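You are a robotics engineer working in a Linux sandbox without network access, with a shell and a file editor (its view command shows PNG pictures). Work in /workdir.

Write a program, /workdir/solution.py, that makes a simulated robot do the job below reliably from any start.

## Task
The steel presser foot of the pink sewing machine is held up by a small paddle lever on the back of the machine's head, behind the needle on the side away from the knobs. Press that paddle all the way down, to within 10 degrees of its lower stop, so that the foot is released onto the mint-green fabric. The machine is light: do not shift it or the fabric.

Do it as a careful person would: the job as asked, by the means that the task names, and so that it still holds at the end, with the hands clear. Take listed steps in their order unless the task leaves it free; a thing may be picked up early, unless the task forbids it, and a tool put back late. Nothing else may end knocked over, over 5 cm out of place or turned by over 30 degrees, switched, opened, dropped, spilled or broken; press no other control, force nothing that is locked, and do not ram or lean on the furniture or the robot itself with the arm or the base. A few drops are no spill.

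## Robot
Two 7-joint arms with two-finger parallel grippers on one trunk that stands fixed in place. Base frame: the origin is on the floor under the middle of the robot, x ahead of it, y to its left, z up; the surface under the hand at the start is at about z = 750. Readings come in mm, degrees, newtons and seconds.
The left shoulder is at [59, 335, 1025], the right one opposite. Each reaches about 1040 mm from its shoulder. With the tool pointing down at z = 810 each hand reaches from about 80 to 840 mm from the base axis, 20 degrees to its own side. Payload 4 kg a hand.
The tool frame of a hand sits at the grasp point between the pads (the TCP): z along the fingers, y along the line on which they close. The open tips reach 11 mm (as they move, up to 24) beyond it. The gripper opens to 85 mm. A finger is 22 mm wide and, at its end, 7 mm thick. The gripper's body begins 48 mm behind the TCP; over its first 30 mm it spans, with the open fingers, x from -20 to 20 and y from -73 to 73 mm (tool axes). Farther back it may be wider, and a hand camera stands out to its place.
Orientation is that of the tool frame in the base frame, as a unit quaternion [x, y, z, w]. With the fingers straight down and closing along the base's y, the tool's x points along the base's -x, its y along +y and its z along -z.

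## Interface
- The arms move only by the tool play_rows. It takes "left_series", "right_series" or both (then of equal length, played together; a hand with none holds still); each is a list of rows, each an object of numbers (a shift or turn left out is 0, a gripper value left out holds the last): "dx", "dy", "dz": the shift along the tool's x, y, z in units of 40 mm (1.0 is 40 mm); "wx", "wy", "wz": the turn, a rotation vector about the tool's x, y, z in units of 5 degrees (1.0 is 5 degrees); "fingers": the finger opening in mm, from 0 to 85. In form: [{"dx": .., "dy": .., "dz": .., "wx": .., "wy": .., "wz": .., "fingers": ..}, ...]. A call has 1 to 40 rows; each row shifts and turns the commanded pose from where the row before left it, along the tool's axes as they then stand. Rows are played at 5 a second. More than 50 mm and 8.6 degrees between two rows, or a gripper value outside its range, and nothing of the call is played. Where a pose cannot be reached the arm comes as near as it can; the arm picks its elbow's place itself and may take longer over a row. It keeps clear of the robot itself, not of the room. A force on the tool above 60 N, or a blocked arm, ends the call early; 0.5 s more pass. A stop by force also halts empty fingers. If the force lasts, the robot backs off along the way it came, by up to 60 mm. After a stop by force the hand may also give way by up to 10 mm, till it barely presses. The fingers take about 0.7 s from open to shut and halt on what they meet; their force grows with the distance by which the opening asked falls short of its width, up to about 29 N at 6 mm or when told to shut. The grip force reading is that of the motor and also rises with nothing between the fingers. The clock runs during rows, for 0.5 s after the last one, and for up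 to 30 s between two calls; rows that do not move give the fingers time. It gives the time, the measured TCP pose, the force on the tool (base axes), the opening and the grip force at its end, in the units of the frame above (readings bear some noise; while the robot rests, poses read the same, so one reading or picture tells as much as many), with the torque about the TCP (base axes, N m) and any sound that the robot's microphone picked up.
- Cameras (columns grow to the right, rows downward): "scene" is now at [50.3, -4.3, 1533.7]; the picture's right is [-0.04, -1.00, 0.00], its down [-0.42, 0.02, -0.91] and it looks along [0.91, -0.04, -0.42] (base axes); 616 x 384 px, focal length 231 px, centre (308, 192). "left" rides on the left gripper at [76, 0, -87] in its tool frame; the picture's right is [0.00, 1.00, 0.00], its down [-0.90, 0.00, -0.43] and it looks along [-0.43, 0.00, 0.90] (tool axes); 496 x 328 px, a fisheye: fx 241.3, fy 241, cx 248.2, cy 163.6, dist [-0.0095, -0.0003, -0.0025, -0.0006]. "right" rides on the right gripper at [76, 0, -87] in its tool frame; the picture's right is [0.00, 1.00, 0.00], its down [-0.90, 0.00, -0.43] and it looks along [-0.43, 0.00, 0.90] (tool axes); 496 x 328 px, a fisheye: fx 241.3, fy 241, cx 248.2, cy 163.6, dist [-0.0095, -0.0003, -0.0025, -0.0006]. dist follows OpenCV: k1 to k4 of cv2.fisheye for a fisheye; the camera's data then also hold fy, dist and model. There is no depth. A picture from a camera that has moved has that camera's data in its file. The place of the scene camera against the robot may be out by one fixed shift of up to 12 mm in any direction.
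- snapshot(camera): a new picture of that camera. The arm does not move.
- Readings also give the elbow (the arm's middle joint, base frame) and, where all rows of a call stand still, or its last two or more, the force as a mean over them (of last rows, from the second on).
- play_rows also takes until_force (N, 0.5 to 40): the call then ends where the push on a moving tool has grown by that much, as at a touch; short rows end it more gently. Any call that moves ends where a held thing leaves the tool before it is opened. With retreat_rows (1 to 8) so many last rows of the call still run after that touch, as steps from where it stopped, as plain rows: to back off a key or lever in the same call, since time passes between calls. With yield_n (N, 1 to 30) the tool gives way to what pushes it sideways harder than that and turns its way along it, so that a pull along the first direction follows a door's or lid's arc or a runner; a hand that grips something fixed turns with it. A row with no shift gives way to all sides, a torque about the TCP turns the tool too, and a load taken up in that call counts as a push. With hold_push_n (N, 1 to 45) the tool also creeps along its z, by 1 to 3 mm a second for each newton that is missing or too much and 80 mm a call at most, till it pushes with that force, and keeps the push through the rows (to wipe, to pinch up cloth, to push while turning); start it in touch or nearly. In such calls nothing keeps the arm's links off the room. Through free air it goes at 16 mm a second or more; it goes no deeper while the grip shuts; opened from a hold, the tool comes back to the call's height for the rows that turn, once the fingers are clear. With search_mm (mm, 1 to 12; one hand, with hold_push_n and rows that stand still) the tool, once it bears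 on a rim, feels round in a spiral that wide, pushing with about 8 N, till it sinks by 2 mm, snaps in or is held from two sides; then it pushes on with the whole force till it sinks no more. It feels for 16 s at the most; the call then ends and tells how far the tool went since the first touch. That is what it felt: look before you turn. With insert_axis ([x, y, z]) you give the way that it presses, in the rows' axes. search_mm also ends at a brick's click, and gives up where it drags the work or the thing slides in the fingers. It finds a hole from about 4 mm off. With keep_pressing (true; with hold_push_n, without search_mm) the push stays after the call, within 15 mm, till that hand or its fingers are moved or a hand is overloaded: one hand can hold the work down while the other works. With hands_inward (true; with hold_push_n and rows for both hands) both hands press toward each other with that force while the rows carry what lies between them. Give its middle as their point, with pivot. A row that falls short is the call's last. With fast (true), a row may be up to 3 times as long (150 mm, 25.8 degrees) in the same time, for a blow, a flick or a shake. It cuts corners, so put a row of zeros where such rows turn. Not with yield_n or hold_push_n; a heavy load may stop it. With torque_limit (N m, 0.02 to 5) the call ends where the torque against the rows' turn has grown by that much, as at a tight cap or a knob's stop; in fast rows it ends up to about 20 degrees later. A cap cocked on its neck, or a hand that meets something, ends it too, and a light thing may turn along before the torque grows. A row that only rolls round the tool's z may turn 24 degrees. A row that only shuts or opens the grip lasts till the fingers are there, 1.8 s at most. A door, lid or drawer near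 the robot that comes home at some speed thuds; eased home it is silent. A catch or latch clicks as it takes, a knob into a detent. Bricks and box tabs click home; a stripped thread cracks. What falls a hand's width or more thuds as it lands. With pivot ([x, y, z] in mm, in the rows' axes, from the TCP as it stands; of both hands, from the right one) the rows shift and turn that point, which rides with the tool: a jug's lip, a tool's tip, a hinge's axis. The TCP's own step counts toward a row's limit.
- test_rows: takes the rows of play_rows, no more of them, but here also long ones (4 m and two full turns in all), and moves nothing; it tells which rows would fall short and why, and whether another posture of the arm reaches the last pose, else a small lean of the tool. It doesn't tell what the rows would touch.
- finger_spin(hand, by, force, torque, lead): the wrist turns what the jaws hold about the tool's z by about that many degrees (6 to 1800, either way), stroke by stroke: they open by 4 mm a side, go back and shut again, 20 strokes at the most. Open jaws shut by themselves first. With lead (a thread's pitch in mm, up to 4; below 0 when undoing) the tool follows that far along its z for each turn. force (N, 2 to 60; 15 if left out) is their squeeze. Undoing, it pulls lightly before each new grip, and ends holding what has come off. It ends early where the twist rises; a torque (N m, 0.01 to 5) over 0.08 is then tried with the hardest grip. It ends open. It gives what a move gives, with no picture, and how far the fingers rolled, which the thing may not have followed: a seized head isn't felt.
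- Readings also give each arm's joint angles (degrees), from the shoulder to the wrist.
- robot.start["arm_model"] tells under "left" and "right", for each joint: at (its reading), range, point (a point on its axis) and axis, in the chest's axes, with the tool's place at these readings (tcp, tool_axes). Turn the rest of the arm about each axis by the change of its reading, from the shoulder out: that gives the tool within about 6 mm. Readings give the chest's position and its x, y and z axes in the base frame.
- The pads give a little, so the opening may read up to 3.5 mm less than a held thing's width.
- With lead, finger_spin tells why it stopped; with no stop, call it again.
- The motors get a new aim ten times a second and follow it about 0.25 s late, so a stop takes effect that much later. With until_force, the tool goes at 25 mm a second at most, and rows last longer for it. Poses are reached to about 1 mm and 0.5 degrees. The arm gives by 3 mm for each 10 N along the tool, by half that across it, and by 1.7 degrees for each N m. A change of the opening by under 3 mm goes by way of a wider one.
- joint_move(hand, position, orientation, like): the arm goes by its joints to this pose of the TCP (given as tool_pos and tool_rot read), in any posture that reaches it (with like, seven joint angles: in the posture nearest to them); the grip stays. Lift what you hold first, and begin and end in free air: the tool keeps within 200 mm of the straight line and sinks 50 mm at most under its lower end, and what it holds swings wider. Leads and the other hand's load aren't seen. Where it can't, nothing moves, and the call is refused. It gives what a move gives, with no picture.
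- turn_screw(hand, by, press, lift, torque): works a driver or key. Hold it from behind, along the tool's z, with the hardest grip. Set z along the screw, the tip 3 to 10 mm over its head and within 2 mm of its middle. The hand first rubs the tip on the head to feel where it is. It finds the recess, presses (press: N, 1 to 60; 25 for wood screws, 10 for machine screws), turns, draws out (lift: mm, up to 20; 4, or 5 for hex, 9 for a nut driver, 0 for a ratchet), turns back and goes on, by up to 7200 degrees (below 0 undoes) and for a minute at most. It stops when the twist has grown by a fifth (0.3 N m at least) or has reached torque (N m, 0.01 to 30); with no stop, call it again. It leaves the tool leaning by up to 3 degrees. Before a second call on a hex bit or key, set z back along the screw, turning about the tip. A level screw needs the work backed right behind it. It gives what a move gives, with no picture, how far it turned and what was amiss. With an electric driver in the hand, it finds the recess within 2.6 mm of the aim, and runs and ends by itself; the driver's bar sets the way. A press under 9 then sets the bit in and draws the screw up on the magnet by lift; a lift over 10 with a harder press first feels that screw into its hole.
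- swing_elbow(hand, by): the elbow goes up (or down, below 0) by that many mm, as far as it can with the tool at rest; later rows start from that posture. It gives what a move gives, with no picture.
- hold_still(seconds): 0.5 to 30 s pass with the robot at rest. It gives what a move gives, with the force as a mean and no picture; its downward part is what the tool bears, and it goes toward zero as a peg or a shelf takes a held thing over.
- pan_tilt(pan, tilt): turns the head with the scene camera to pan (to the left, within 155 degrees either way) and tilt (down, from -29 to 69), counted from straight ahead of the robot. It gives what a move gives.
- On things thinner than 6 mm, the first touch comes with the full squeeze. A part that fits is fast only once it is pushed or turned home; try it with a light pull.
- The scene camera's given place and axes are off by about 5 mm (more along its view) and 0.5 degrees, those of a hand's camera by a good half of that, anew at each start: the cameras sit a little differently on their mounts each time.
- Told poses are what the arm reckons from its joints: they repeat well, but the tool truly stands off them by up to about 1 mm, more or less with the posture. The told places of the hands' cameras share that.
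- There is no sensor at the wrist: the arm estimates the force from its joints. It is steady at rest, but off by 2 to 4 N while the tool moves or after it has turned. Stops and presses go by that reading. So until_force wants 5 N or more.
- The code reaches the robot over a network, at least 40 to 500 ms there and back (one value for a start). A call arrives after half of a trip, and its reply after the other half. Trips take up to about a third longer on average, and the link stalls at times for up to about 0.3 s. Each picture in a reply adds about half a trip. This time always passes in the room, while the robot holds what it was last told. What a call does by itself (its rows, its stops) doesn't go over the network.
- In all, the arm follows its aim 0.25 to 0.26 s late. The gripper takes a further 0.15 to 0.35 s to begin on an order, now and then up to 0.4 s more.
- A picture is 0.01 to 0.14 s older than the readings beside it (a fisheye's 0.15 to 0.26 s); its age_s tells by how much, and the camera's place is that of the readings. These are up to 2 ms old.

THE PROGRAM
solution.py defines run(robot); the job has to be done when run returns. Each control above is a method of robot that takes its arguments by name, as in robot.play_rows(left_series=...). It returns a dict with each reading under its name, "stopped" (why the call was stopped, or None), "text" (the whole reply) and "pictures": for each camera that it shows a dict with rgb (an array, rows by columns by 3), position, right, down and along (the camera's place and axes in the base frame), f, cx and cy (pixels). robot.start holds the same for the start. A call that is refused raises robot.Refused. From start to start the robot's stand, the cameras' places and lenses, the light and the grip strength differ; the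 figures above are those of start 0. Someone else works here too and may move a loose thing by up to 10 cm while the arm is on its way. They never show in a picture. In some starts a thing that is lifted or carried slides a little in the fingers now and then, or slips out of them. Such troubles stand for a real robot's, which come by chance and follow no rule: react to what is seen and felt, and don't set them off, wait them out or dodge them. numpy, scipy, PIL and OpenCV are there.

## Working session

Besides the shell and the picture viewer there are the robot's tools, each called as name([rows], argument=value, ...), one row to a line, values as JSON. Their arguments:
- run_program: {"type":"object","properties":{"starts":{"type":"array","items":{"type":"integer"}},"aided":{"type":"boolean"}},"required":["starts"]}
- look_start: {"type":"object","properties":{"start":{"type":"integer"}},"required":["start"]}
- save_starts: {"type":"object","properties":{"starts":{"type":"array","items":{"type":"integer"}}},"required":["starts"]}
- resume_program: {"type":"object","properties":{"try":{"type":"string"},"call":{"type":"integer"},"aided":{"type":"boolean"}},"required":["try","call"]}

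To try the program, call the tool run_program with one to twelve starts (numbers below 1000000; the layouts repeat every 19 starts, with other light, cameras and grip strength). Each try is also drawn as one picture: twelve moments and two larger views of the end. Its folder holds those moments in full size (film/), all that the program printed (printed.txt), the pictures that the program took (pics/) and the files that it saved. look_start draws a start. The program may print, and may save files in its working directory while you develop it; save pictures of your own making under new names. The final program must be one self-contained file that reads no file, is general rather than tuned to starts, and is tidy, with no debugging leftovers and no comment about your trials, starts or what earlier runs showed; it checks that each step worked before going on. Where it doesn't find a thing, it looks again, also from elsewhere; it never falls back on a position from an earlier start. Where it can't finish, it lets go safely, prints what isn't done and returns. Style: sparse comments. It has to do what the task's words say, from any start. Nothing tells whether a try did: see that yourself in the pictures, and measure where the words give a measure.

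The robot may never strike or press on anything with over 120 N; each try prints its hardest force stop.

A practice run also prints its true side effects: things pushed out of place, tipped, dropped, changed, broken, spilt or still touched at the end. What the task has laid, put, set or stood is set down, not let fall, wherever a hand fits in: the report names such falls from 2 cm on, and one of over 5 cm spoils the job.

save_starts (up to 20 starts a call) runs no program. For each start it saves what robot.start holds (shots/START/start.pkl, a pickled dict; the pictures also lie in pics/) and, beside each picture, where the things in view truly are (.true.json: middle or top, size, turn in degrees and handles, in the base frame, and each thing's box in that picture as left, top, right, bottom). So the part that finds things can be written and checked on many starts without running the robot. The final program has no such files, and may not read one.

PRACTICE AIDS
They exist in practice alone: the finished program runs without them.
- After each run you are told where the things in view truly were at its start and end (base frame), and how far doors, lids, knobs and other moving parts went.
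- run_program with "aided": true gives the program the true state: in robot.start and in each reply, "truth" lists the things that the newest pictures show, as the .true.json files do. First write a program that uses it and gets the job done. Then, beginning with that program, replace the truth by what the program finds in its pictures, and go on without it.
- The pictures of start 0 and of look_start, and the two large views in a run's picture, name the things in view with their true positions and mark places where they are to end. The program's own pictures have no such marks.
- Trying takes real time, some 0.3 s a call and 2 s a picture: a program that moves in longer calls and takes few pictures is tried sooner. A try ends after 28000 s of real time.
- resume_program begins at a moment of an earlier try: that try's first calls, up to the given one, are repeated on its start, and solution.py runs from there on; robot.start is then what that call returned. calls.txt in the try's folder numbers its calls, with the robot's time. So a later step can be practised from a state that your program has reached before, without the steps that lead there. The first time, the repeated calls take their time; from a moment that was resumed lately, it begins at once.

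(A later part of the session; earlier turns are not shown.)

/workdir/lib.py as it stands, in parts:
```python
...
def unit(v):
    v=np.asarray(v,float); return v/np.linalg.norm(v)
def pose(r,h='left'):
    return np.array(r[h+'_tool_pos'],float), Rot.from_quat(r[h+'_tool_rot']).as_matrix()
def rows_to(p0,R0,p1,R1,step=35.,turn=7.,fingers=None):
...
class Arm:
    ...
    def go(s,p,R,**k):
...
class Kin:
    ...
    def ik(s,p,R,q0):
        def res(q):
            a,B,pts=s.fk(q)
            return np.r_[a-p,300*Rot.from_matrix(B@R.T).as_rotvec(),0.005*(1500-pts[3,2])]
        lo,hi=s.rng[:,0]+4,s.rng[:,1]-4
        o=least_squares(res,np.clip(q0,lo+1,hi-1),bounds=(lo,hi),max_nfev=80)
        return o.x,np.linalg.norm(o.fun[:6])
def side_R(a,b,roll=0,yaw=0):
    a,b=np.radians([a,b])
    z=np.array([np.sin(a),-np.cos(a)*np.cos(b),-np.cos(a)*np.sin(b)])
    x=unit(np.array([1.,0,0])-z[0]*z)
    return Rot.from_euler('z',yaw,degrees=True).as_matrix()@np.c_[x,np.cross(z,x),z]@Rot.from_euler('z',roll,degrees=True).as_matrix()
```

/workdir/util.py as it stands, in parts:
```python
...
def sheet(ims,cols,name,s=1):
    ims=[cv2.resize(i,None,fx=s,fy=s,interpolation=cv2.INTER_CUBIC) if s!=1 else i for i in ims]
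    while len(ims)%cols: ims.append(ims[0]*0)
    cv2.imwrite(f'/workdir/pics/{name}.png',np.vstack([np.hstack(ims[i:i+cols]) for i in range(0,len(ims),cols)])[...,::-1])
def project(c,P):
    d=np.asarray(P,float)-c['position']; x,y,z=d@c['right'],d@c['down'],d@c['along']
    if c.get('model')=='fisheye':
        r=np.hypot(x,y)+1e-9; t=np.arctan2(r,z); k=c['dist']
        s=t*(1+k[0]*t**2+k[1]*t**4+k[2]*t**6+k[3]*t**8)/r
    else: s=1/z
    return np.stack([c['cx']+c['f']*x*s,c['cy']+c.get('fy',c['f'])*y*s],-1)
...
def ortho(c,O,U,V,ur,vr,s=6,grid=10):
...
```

View /workdir/pics/v.png

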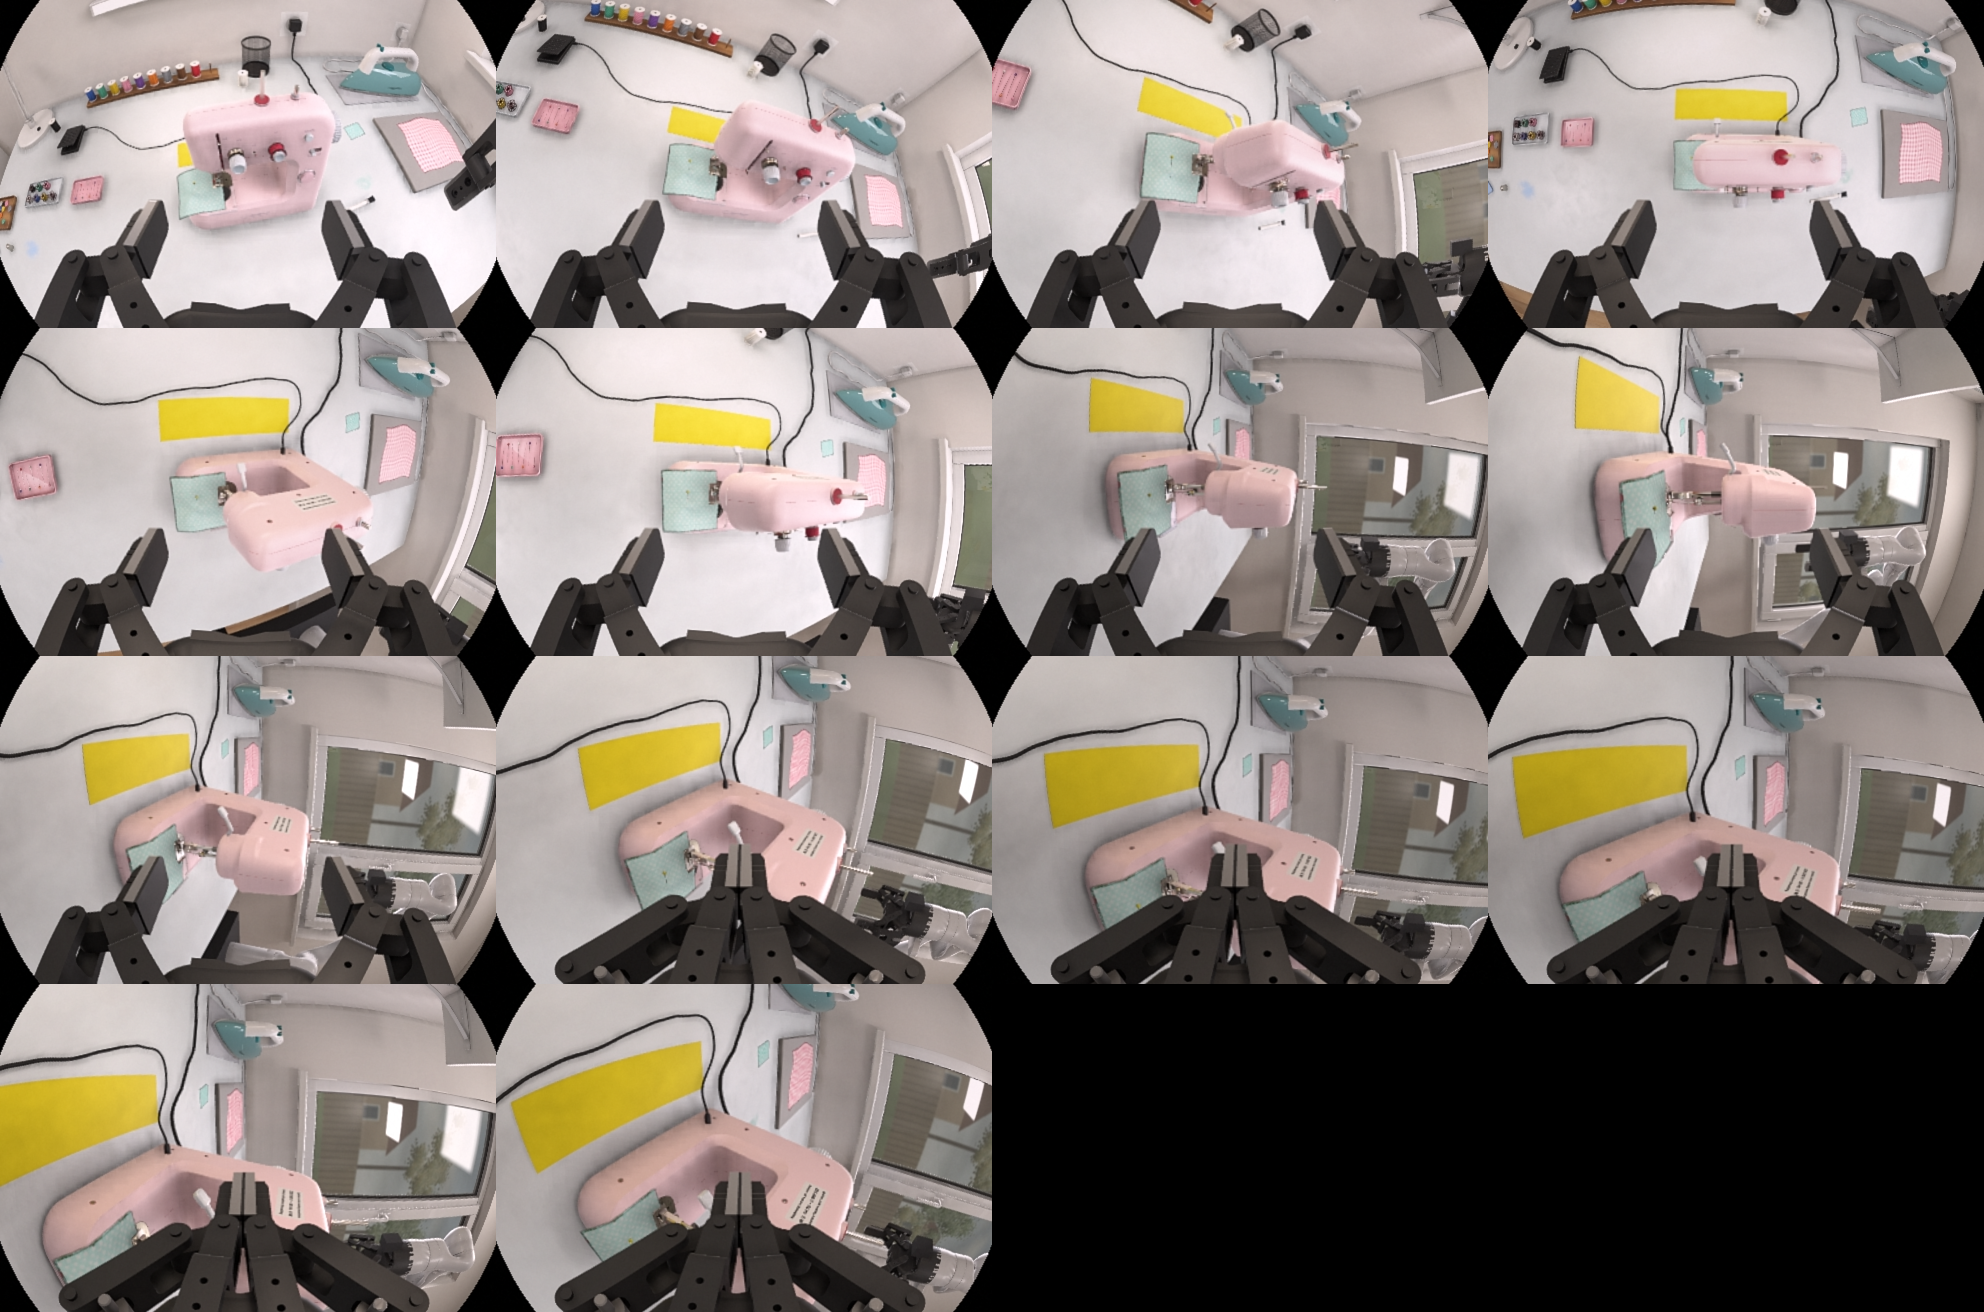

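View /workdir/pics/o.png

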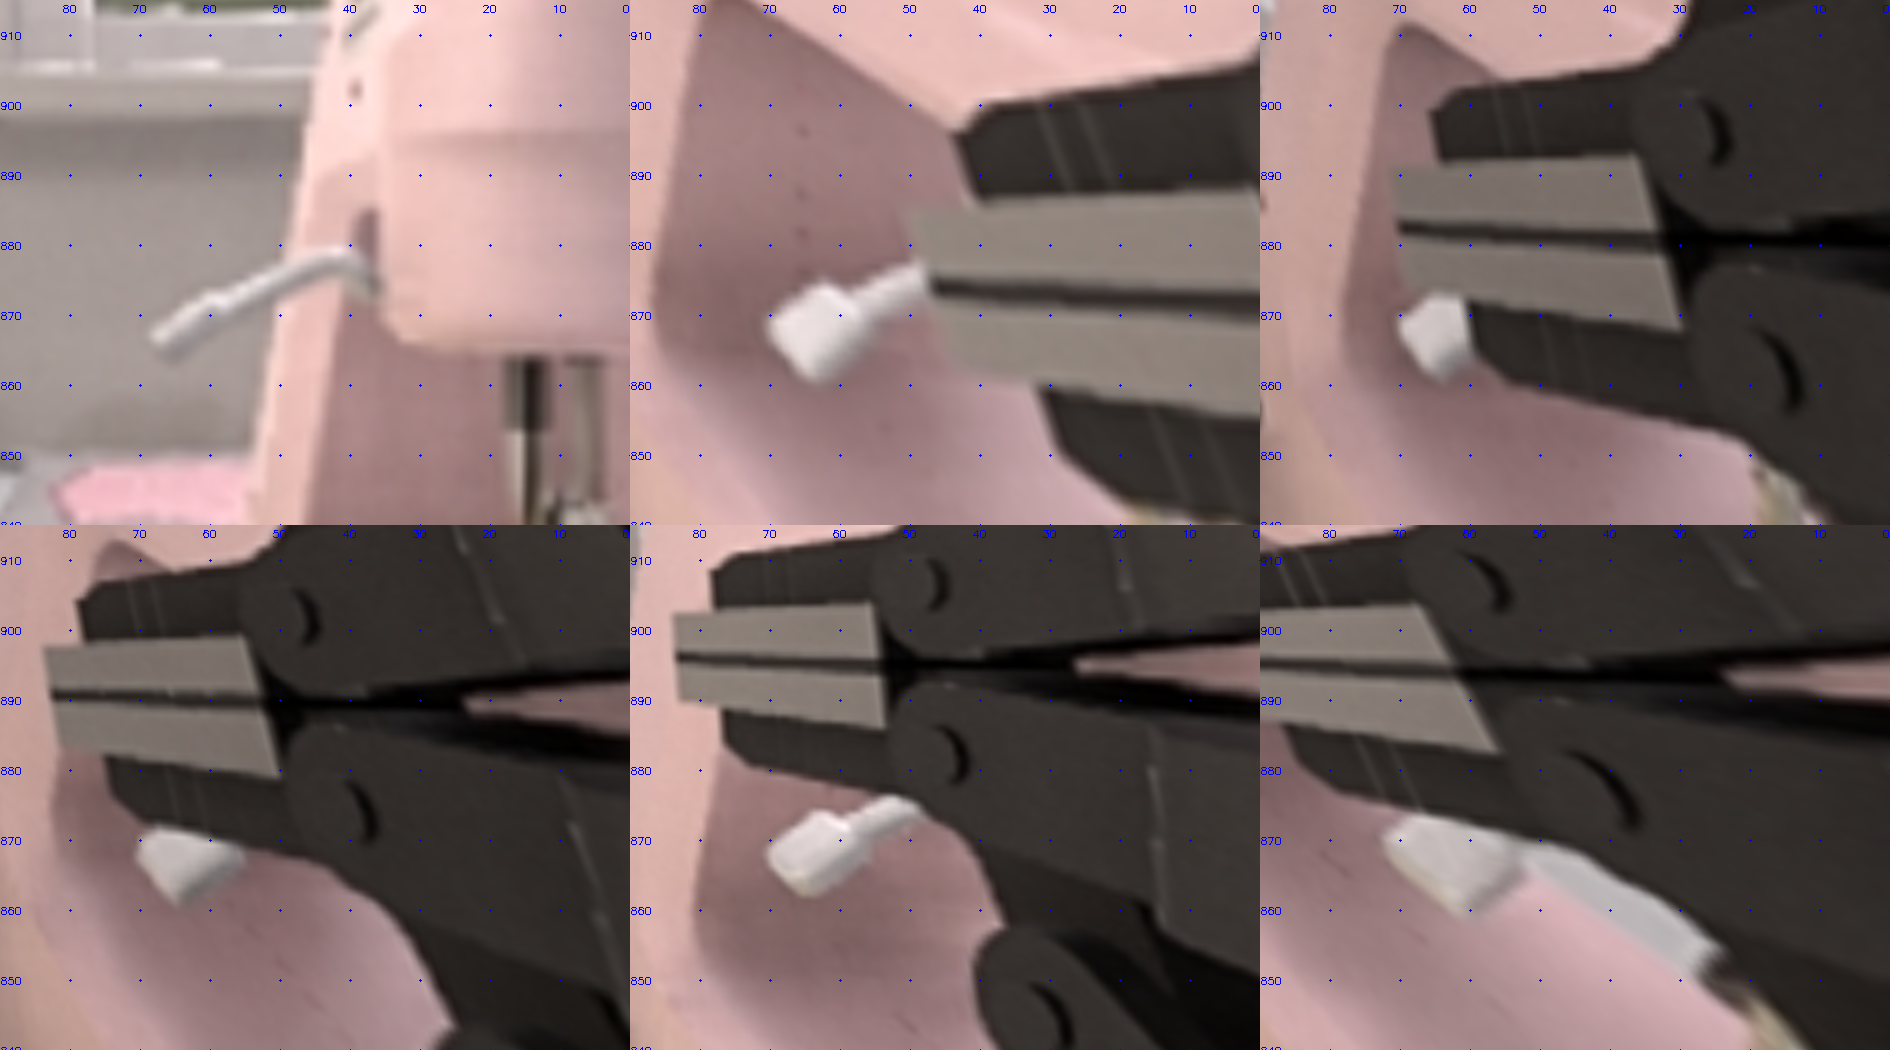

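```bash
cd /workdir; cat > body.py <<'E'
def run(robot):
    T={t['name']:t for t in robot.start['truth']}
    C=np.array(T['presser foot']['centre'])-[11,50,824]
    A=Arm(robot); K=Kin(robot.start)
    out=[]
    R=side_R(12,20)
    tcp=lambda t: C+t-24*R[:,2]
    p=tcp([40,200,1000])
    q,e=K.ik(p,R,np.array([0,60,0,60,-70,70,30]))
    A.last=robot.joint_move(hand='left',position=list(map(float,p)),orientation=list(map(float,Rot.from_matrix(R).as_quat())),like=list(map(float,q)))
    A.go(tcp([75,110,910]),R,fingers=0)
    out.append((A.last,robot.snapshot(camera='left')))
    A.go(tcp([70,40,900]),R,step=10)
    path=[[68,40,z] for z in range(893,848,-3)]+[[x,40,850] for x in (66,64,62,61,60,59)]+[[70,40,850],[78,40,850]]
    for i,t in enumerate(path):
        p0,R0=pose(A.last)
        A.last=r=robot.play_rows(left_series=rows_to(p0,R0,tcp(t),R,step=3)+[{}]*3)
        T={t['name']:t for t in r['truth']}
        print(t,np.round(r['left_tool_pos']-tcp(t),1),r['left_ft_force'],r['left_moment'],T.get('presser foot lever',{}).get('now'),T.get('presser foot',{}).get('now'),T.get('sewing machine',{}).get('centre'),r['stopped'],[l for l in r['text'].split('\n') if 'sound' in l or 'heard' in l])
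        if i%4==0: out.append((A.last,robot.snapshot(camera='left')))
    A.go(tcp([75,110,910]),R)
    out.append((A.last,robot.snapshot(camera='left')))
    A.go(tcp([75,110,910]),R,fingers=85)
    robot.hold_still(seconds=1)
    out.append((A.last,robot.snapshot(camera='left')))
    R=side_R(14,0)
    A.go(tcp([10,140,870]),R)
    robot.hold_still(seconds=0.5)
    out.append((A.last,robot.snapshot(camera='left')))
    pickle.dump(out,open('views.pkl','wb'))
E
cat lib.py body.py > solution.py
```

```text
(no output)
```

run_program(starts=[1], aided=true)

```text
start 1: the program ran to its end; ended at 59 s after 41 calls; force stops 0; side effects: none; picture: runs/004_start1/film.png
truly, at the start (base frame, mm): sewing light button middle [685.0, -92.0, 930.0], slid to -0.0 (shut 0.0, open 2.0); spindle cap middle [667.0, -49.0, 925.0], turned -90.0 degrees; thread tension knob middle [666.0, 0.0, 924.0], turned to 135.0 degrees (shut 0.0, open 270.0); speed switch middle [678.0, -101.0, 905.0], slid to 0.0 (shut 0.0, open 10.0); top thread bobbin middle [675.0, -49.0, 924.0], turned -90.0 degrees; bobbin winder spindle middle [722.0, -82.0, 974.0], turned to 0.0 degrees (shut 0.0, open 360.0); handwheel middle [716.0, -143.0, 908.0], turned to 0.0 degrees (shut 0.0, open 360.0); start and stop button middle [671.0, -100.0, 854.0], slid to -0.0 (shut 0.0, open 2.0); dotted fabric piece middle [711.0, 64.0, 802.0], its own corners [[667.0, 104.0, 792.0], [667.0, 23.0, 804.0], [755.0, 23.0, 804.0], [755.0, 104.0, 790.0]], 96% lying open; bobbin cover middle [684.0, 30.0, 802.0], slid to 0.0 (shut 0.0, open 34.0); presser foot middle [725.0, 29.0, 824.0], slid to 4.5 (shut 0.0, open 7.0); lint brush middle [641.0, -216.0, 754.0], turned -82.0 degrees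; sewing machine middle [714.0, -21.0, 879.0], turned -90.0 degrees; pin dish middle [780.0, 330.0, 756.0], turned -90.0 degrees; empty bobbin middle [779.0, 440.0, 760.0], turned -90.0 degrees
truly, at the end (base frame, mm): presser foot lever middle [758.0, 28.0, 859.0], turned to -0.0 degrees (shut 0.0, open 75.0); dotted fabric piece middle [711.0, 65.0, 802.0], its own corners [[667.0, 105.0, 795.0], [667.0, 23.0, 804.0], [755.0, 23.0, 804.0], [754.0, 104.0, 790.0]], 97% lying open; floral fabric piece middle [712.0, 65.0, 800.0], its own corners [[668.0, 104.0, 788.0], [668.0, 24.0, 803.0], [756.0, 24.0, 803.0], [756.0, 105.0, 788.0]], 98% lying open; needle bar middle [720.0, 29.0, 854.0], slid to 0.6 (shut 0.0, open 15.0); presser foot middle [725.0, 29.0, 820.0], slid to 0.5 (shut 0.0, open 7.0); bobbin cover middle [684.0, 30.0, 802.0], slid to 0.0 (shut 0.0, open 34.0); thread tension knob middle [666.0, 0.0, 924.0], turned to 135.0 degrees (shut 0.0, open 270.0); sewing machine middle [714.0, -21.0, 879.0], turned -90.0 degrees; top thread bobbin middle [675.0, -49.0, 924.0], turned -90.0 degrees; spindle cap middle [666.0, -49.0, 925.0], turned -90.0 degrees; pedal cord middle [889.0, 80.0, 753.0]; yellow felt strip middle [834.0, -5.0, 751.0], its own corners [[802.0, 110.0, 751.0], [802.0, -120.0, 751.0], [866.0, -120.0, 751.0], [866.0, 110.0, 751.0]], 100% lying open; pin dish middle [780.0, 330.0, 756.0], turned -90.0 degrees; sewing light button middle [685.0, -92.0, 930.0], slid to -0.0 (shut 0.0, open 2.0); start and stop button middle [671.0, -100.0, 854.0], slid to -0.0 (shut 0.0, open 2.0); bobbin winder spindle middle [722.0, -82.0, 974.0], turned to -0.0 degrees (shut 0.0, open 360.0)
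truly, parts that move: sewing light button slides from 0 (shut) to 2 (open) mm: -0 at the start, -0 to -0 on the way, -0 at the end; thread tension knob turns from 0 (shut) to 270 (open) degrees: 135 at the start, 135 to 135 on the way, 135 at the end; speed switch slides from 0 (shut) to 10 (open) mm: 0 at the start, 0 to 0 on the way, 0 at the end; bobbin winder spindle turns from 0 (shut) to 360 (open) degrees: 0 at the start, 0 to 0 on the way, -0 at the end; handwheel turns from 0 (shut) to 360 (open) degrees: 0 at the start, 0 to 0 on the way, -0 at the end; start and stop button slides from 0 (shut) to 2 (open) mm: -0 at the start, -0 to -0 on the way, -0 at the end; bobbin cover slides from 0 (shut) to 34 (open) mm: 0 at the start, 0 to 0 on the way, 0 at the end; presser foot slides from 0 (shut) to 7 (open) mm: 4.5 at the start, 0.5 to 4.5 on the way, 0.5 at the end
51, -0.75] 53.0 4.4 [714.0, -21.0, 879.0] None []
[68, 40, 881] [ 0.4 -0.5 -0.7] [5.1, 0.2, -1.2] [-0.17, -0.39, -0.83] 45.7 3.8 [714.0, -21.0, 879.0] None []
[68, 40, 878] [0.4 0.8 0.4] [3.7, -0.6, -1.2] [-0.12, -0.52, -0.67] 41.3 3.4 [714.0, -21.0, 879.0] None []
[68, 40, 875] [-0.8 -0.3  0.2] [3.4, -0.1, -1.6] [-0.23, -0.51, -0.73] 33.4 2.8 [714.0, -21.0, 879.0] None []
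[68, 40, 872] [ 0.3 -0.4  0.3] [4.9, -1.3, -2.2] [-0.29, -0.54, -1.03] 30.3 2.5 [714.0, -21.0, 879.0] None []
[68, 40, 869] [ 0.4 -0.6  0.1] [3.3, -0.3, -1.4] [-0.28, -0.68, -0.8] 27.8 2.3 [714.0, -21.0, 879.0] None []
[68, 40, 866] [-0.4  0.1 -0.2] [4.8, -1.2, -3.0] [-0.31, -0.51, -0.96] None 1.7 [714.0, -21.0, 879.0] None []
[68, 40, 863] [-0.4  0.7 -0.3] [3.4, -0.5, -2.4] [-0.23, -0.58, -0.79] None 1.4 [714.0, -21.0, 879.0] None []
[68, 40, 860] [ 0.5 -0.5  0.3] [3.5, -1.2, -2.9] [-0.42, -0.57, -0.82] None 1.4 [714.0, -21.0, 879.0] None []
[68, 40, 857] [0.6 0.7 0.5] [3.3, -1.0, -1.6] [-0.08, -0.59, -0.65] None 1.2 [714.0, -21.0, 879.0] None []
[68, 40, 854] [-0.1 -0.6 -0.1] [4.5, -0.9, -2.1] [-0.35, -0.4, -0.67] None 1.0 [714.0, -21.0, 879.0] None []
[68, 40, 851] [-0.   0.4 -0.1] [4.5, -1.6, -1.4] [-0.22, -0.43, -0.78] None 0.9 [714.0, -21.0, 879.0] None []
[66, 40, 850] [-0.6 -0.1 -0.5] [4.1, 0.9, -2.5] [-0.43, -0.5, -0.86] None 0.5 [714.0, -21.0, 879.0] None []
[64, 40, 850] [ 0.5 -0.2  0.6] [4.4, -0.3, -2.9] [-0.22, -0.56, -0.83] None 0.5 [714.0, -21.0, 879.0] None []
[62, 40, 850] [ 0.8 -0.2  0.1] [6.9, 0.0, -2.3] [-0.3, -0.67, -0.82] None 0.5 [714.0, -21.0, 879.0] None []
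[61, 40, 850] [ 0.2 -0.2  1.3] [6.9, -1.2, -3.3] [-0.41, -0.61, -0.75] None 0.5 [712.0, -21.0, 880.0] None []
[60, 40, 850] [0.7 0.1 1.5] [7.8, -0.6, -1.9] [-0.47, -0.56, -0.76] None 0.5 [712.0, -21.0, 880.0] None []
[59, 40, 850] [0.7 0.6 0.3] [8.9, 0.4, 0.7] [-0.22, -0.49, -0.81] None 0.5 [711.0, -21.0, 880.0] None []
[70, 40, 850] [-2.5 -1.  -2.9] [2.8, -0.2, -2.4] [-0.37, -0.6, -0.64] None 0.5 [714.0, -21.0, 879.0] None []
[78, 40, 850] [-0.3  0.3 -0.2] [3.8, -1.0, -4.0] [-0.61, -0.69, -0.93] None 0.5 [714.0, -21.0, 879.0] None []
go [784. 111. 918.] err [ 0.4 -2.1  0.1] 0.2 [-4.8, 68.3, 2.2, 52.1, -78.2, 75.3, 31.8] [449.1, 367.9, 1180.0] [4.0, 0.9, -3.9]
go [784. 111. 918.] err [0.1 2.  0.1] 0.5 [-5.0, 68.1, 2.4, 52.2, -77.8, 75.4, 31.7] [448.9, 369.0, 1181.0] [4.1, -2.5, -3.8]
go [718. 142. 870.] err [0.7 0.1 0.6] 0.4 [-14.8, 77.0, -7.8, 66.9, -86.3, 83.6, 53.4] [455.0, 439.8, 1119.9] [3.0, -0.3, -3.5]
```

```bash
cd /workdir; head -8 runs/004_start1/printed.txt; python3 -c "
from util import *
v=pickle.load(open('runs/004_start1/views.pkl','rb'))
sheet([r['pictures']['left']['rgb'][90:280,110:380] for a,r in v],3,'v',2)
sheet([ortho(v[i][1]['pictures']['left'],[714,27.5,0],[1,0,0],[0,0,1],(90,0),(900,830),6) for i in (0,7,8)],3,'o')
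for a,r in v: print([t for t in r['truth'] if 'lever' in t['name']])
"
```

```text
go [784. 111. 918.] err [ 0.8 -0.6 -1.1] 0.3 [-5.2, 68.5, 1.3, 51.5, -76.9, 75.1, 31.4] [450.1, 371.1, 1179.0] [3.1, -0.1, -1.9]
go [779.  41. 908.] err [-0.1  0.6  0.7] 0.2 [0.5, 68.1, 0.7, 54.7, -80.4, 69.5, 33.2] [451.0, 332.0, 1180.9] [3.9, -0.3, -2.3]
[68, 40, 893] [ 0.1 -0.3  0.6] [3.2, 0.4, -2.1] [-0.3, -0.43, -0.7] 54.2 4.5 [714.0, -21.0, 879.0] None []
[68, 40, 890] [-0.5  0.2 -0.1] [4.5, -0.9, -2.7] [-0.25, -0.46, -0.88] 54.2 4.5 [714.0, -21.0, 879.0] None []
[68, 40, 887] [ 0.6 -0.7 -0.4] [3.1, -1.0, -0.9] [-0.11, -0.41, -0.79] 54.2 4.5 [714.0, -21.0, 879.0] None []
[68, 40, 884] [-0.5  0.2  0.6] [3.4, -1.2, -2.6] [-0.26, -0.51, -0.75] 53.0 4.4 [714.0, -21.0, 879.0] None []
[68, 40, 881] [ 0.4 -0.5 -0.7] [5.1, 0.2, -1.2] [-0.17, -0.39, -0.83] 45.7 3.8 [714.0, -21.0, 879.0] None []
[68, 40, 878] [0.4 0.8 0.4] [3.7, -0.6, -1.2] [-0.12, -0.52, -0.67] 41.3 3.4 [714.0, -21.0, 879.0] None []
[{'name': 'presser foot lever', 'centre': [770.0, 27.0, 872.0], 'handles': [[777.0, 27.0, 870.0]], 'moves': 'turns', 'axis': [0.0, -1.0, 0.0], 'pivot': [751.0, 27.0, 877.0], 'now': 54.2, 'shut_open': [0.0, 75.0]}]
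[{'name': 'presser foot lever', 'centre': [770.0, 27.0, 872.0], 'handles': [[777.0, 27.0, 870.0]], 'moves': 'turns', 'axis': [0.0, -1.0, 0.0], 'pivot': [751.0, 27.0, 877.0], 'now': 54.2, 'shut_open': [0.0, 75.0]}]
[{'name': 'presser foot lever', 'centre': [769.0, 27.0, 870.0], 'handles': [[775.0, 27.0, 866.0]], 'moves': 'turns', 'axis': [0.0, -1.0, 0.0], 'pivot': [751.0, 27.0, 877.0], 'now': 45.7, 'shut_open': [0.0, 75.0]}]
[]
[]
[]
[]
[{'name': 'presser foot lever', 'centre': [758.0, 28.0, 859.0], 'handles': [[760.0, 28.0, 852.0]], 'moves': 'turns', 'axis': [0.0, -1.0, 0.0], 'pivot': [751.0, 28.0, 877.0], 'now': -0.0, 'shut_open': [0.0, 75.0]}]
[{'name': 'presser foot lever', 'centre': [758.0, 28.0, 859.0], 'handles': [[760.0, 28.0, 852.0]], 'moves': 'turns', 'axis': [0.0, -1.0, 0.0], 'pivot': [751.0, 28.0, 877.0], 'now': -0.0, 'shut_open': [0.0, 75.0]}]
[{'name': 'presser foot lever', 'centre': [758.0, 28.0, 859.0], 'handles': [[760.0, 28.0, 852.0]], 'moves': 'turns', 'axis': [0.0, -1.0, 0.0], 'pivot': [751.0, 28.0, 877.0], 'now': -0.0, 'shut_open': [0.0, 75.0]}]
```

View /workdir/pics/v.png

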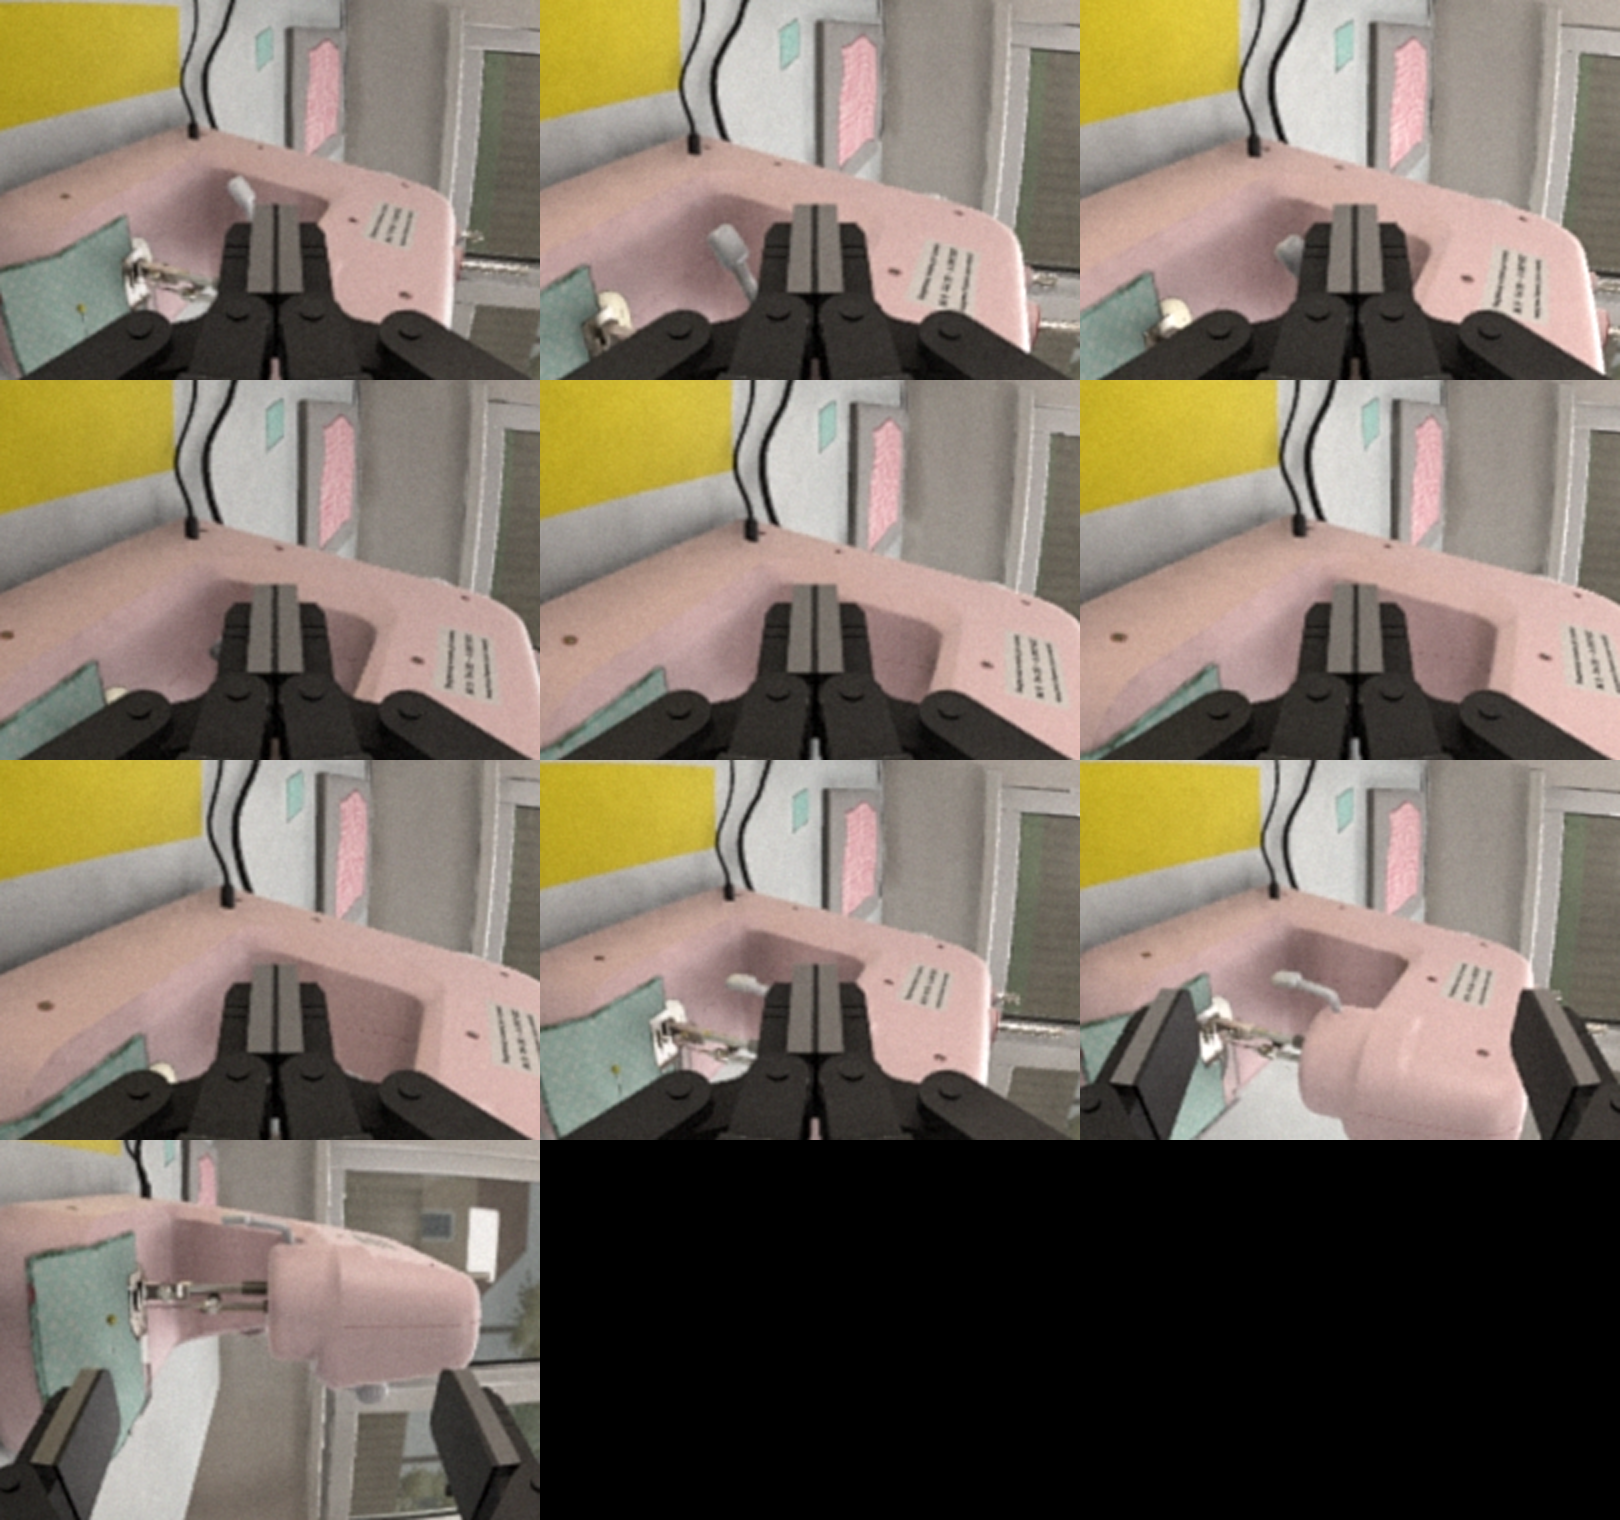

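View /workdir/pics/o.png

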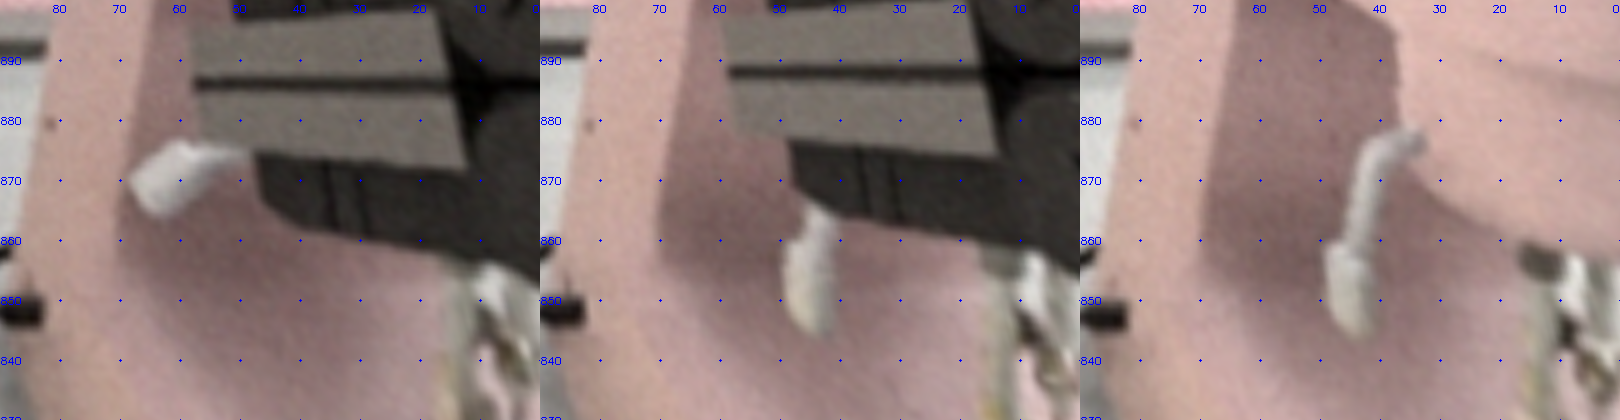

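```bash
cd /workdir; cat > c.py <<'E'
from util import *
from lib import *
ims=[]
def intool(c,r):
    p,R=pose(r); c=dict(c)
    c['position']=R.T@(c['position']-p)
    for k in('right','down','along'): c[k]=R.T@c[k]
    return c
if __name__=='__main__':
  for s in range(19):
    d=pickle.load(open(f'shots/{s}/start.pkl','rb'))
    c=intool(d['pictures']['left'],d)
    print(s,np.round(c['position'],1),np.round(c['along'],3),np.round(c['right'],3),c['f'],c['cx'],c['cy'],c['rgb'].shape,d['pictures']['scene']['f'],d['left_opening'])
    if s<12: ims.append(ortho(c,[11,0,0],[0,1,0],[0,0,1],(-75,75),(25,-45),4))
  sheet(ims,3,'o')
E
python3 c.py
```

```text
0 [ 76.2   0.1 -86.5] [-0.432 -0.002  0.902] [0.001 1.    0.002] 241.3 248.2 163.6 (328, 496, 3) 231.3 85.2
1 [ 76.3  -0.2 -86.4] [-0.43  -0.001  0.903] [-0.     1.     0.001] 241.3 248.2 163.6 (328, 496, 3) 267.1 85.2
2 [ 76.3   0.5 -86.7] [-0.43   0.001  0.903] [ 0.     1.    -0.001] 241.3 248.2 163.6 (328, 496, 3) 261.0 85.2
3 [ 76.8   0.3 -86.6] [-0.431 -0.001  0.902] [0.    1.    0.001] 241.3 248.2 163.6 (328, 496, 3) 243.5 85.2
4 [ 75.9   0.1 -86.3] [-0.43   0.     0.903] [-0.001  1.    -0.001] 241.3 248.2 163.6 (328, 496, 3) 249.5 85.3
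5 [ 76.2  -0.5 -86.5] [-0.43  -0.002  0.903] [-0.001  1.     0.002] 241.3 248.2 163.6 (328, 496, 3) 257.9 85.3
6 [ 76.2  -0.2 -86.6] [-0.429 -0.001  0.903] [-0.002  1.     0.001] 241.3 248.2 163.6 (328, 496, 3) 253.4 85.2
7 [ 76.8  -0.5 -86.4] [-0.429  0.001  0.903] [ 0.001  1.    -0.   ] 241.3 248.2 163.6 (328, 496, 3) 240.5 85.3
8 [ 75.7   0.3 -86.5] [-0.429 -0.001  0.903] [-0.002  1.    -0.   ] 241.3 248.2 163.6 (328, 496, 3) 278.1 85.2
9 [ 76.8  -0.3 -86.6] [-0.43  -0.001  0.903] [0.    1.    0.001] 241.3 248.2 163.6 (328, 496, 3) 235.8 85.1
10 [ 76.5   0.5 -86.6] [-0.432  0.     0.902] [-0.  1. -0.] 241.3 248.2 163.6 (328, 496, 3) 291.9 85.2
11 [ 75.8  -0.3 -86.7] [-0.429 -0.002  0.903] [-0.002  1.     0.001] 241.3 248.2 163.6 (328, 496, 3) 251.0 85.3
12 [ 75.9  -0.5 -86.8] [-0.432  0.001  0.902] [ 0.  1. -0.] 241.3 248.2 163.6 (328, 496, 3) 288.5 85.2
13 [ 75.7  -0.1 -86.5] [-0.431 -0.     0.902] [-0.002  1.    -0.001] 241.3 248.2 163.6 (328, 496, 3) 248.7 85.1
14 [ 75.8   0.3 -86.4] [-0.43  -0.001  0.903] [-0.001  1.     0.   ] 241.3 248.2 163.6 (328, 496, 3) 254.1 85.2
15 [ 75.4   0.4 -86.8] [-0.43   0.     0.903] [ 0.  1. -0.] 241.3 248.2 163.6 (328, 496, 3) 248.7 85.2
16 [ 76.8   0.4 -86.5] [-0.429 -0.001  0.903] [-0.001  1.     0.001] 241.3 248.2 163.6 (328, 496, 3) 255.6 85.1
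17 [ 75.4  -0.1 -86.5] [-0.432  0.     0.902] [0. 1. 0.] 241.3 248.2 163.6 (328, 496, 3) 308.1 85.3
18 [ 76.4   0.6 -86.6] [-0.43   0.     0.903] [-0.  1. -0.] 241.3 248.2 163.6 (328, 496, 3) 278.9 85.3
```

View /workdir/pics/o.png

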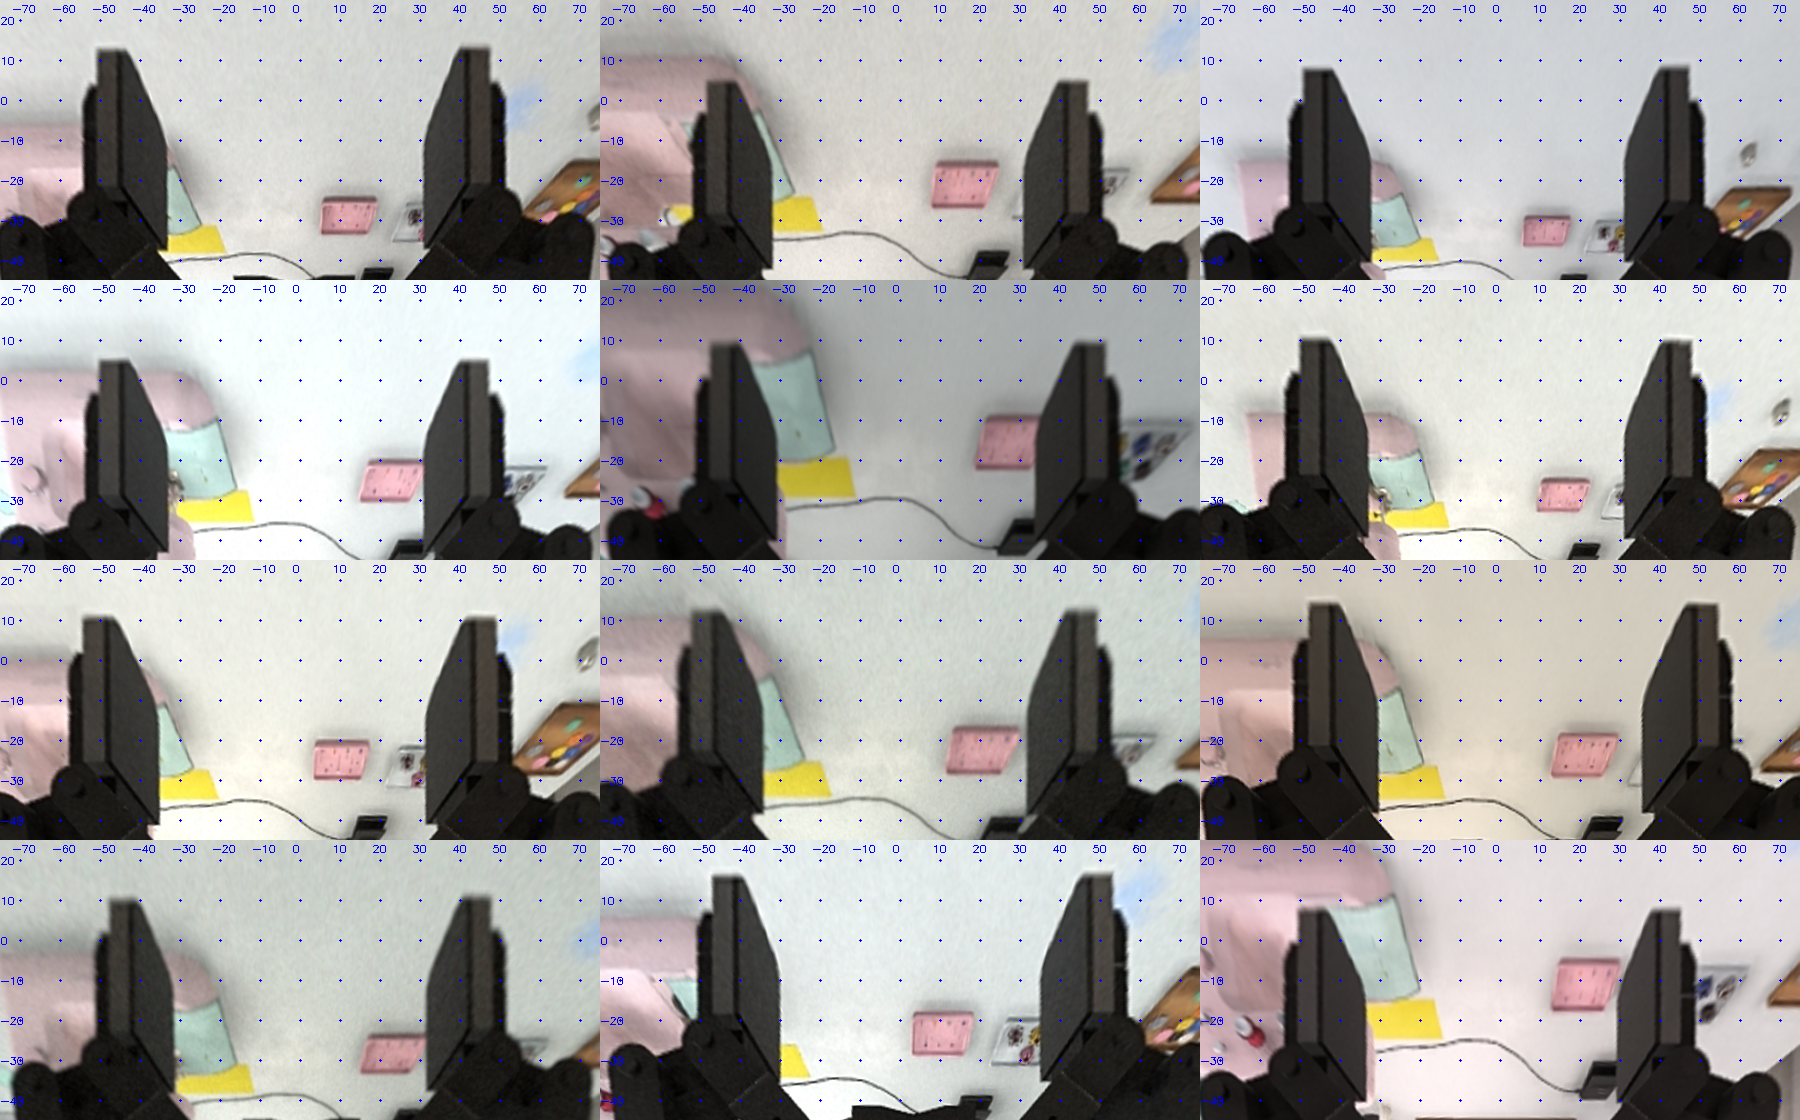

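```bash
cd /workdir; cat > cal.py <<'E'
from util import *
from lib import *
from c import intool
from scipy.ndimage import map_coordinates
from scipy.optimize import minimize
def pad_edges(op,W=11,T=7,Z=11):
    h=op/2
    E=[((W,h+1,Z),(W,h+T-1,Z),(0,0,1),6),((W-2,h,Z),(-W+2,h,Z),(0,-1,1),10),((-W,h,Z-3),(-W,h,Z-32),(0,-1,0),10),((W,h+T,Z-1.5),(W,h+T,Z-6.5),(0,1,0),5)]
    P=[];T_=[];O=[];I=[]
    for sg in(1,-1):
        m=np.array([1,sg,1])
        for k,(a,b,o,n) in enumerate(E):
            for p in np.linspace(a,b,n):
                P.append(p*m);T_.append(unit(np.subtract(b,a))*m);O.append(np.array(o)*m);I.append(k+(4 if sg<0 else 0))
    return map(np.array,(P,T_,O,I))
def calib(pic,r,verbose=False,**k):
    c=intool(pic,r)
    g=cv2.GaussianBlur(c['rgb'].astype(np.float32).mean(2),(0,0),0.7)
    P,T,O,I=pad_edges(r['left_opening'],**k)
    u=project(c,P); t=project(c,P+T)-u; n=np.c_[t[:,1],-t[:,0]]; n/=np.linalg.norm(n,axis=1)[:,None]
    n*=np.sign(((project(c,P+O)-u)*n).sum(1))[:,None]
    at=lambda uv: map_coordinates(g,[uv[...,1],uv[...,0]],order=1)
    G=np.stack(np.meshgrid(*[np.arange(-10,10.1,1)]*3),-1).reshape(-1,3)
    uv=project(c,P-G[:,None]); sc=np.log((at(uv+2.5*n)+20)/(at(uv-2.5*n)+20)).mean(1)
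    s=G[sc.argmax()]
    for it in range(2):
        uv=project(c,P-s); d=np.arange(-3,3.01,0.25)
        pr=at(uv[:,None]+d[:,None]*n[:,None]); gr=np.maximum(np.diff(pr,axis=1),0)**2
        off=(gr*(d[1:]-0.125)).sum(1)/gr.sum(1); E=uv+off[:,None]*n
        o=least_squares(lambda x:((project(c,P-x[:3])-E)*n).sum(1)+x[3],np.r_[s,0],loss='soft_l1',f_scale=0.3)
        s=o.x[:3]
    if verbose: print(np.round(o.x,2),round(sc.max(),2),np.round([o.fun[I==k].mean() for k in range(8)],2),round(o.fun.std(),2))
    return s,c
if __name__=='__main__':
    S=[]
    for s in range(19):
        d=pickle.load(open(f'shots/{s}/start.pkl','rb'))
        x,c=calib(d['pictures']['left'],d,True); S.append(x+c['position'])
    print(np.mean(S,0),np.std(S,0))
    v=pickle.load(open('runs/003_start11/views.pkl','rb'))
    for a,r in v[:9]:
        x,c=calib(r['pictures']['left'],a,True); print('    ',np.round(c['position'],2),np.round(x+c['position'],2))
E
python3 cal.py
```

```text
[ 0.6   1.78 -4.19 -0.4 ] 1.02 [ 0.68 -1.16  0.4  -0.41  1.21 -0.64  0.27 -0.29] 0.77
[ 2.52  0.79  1.08 -0.53] 0.93 [ 1.17 -1.07  0.26 -0.27  1.18 -0.91  0.25 -0.38] 0.82
[ 1.75  1.13 -1.   -0.45] 1.06 [ 0.76 -1.1   0.28 -0.34  1.27 -0.74  0.31 -0.29] 0.77/workdir/cal.py:29: RuntimeWarning: invalid value encountered in divide
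  off=(gr*(d[1:]-0.125)).sum(1)/gr.sum(1); E=uv+off[:,None]*n
Traceback (most recent call last):
  File "/workdir/cal.py", line 38, in <module>
    x,c=calib(d['pictures']['left'],d,True); S.append(x+c['position'])
        ~~~~~^^^^^^^^^^^^^^^^^^^^^^^^^^^^^^
  File "/workdir/cal.py", line 30, in calib
    o=least_squares(lambda x:((project(c,P-x[:3])-E)*n).sum(1)+x[3],np.r_[s,0],loss='soft_l1',f_scale=0.3)
ValueError: Residuals are not finite in the initial point.
```

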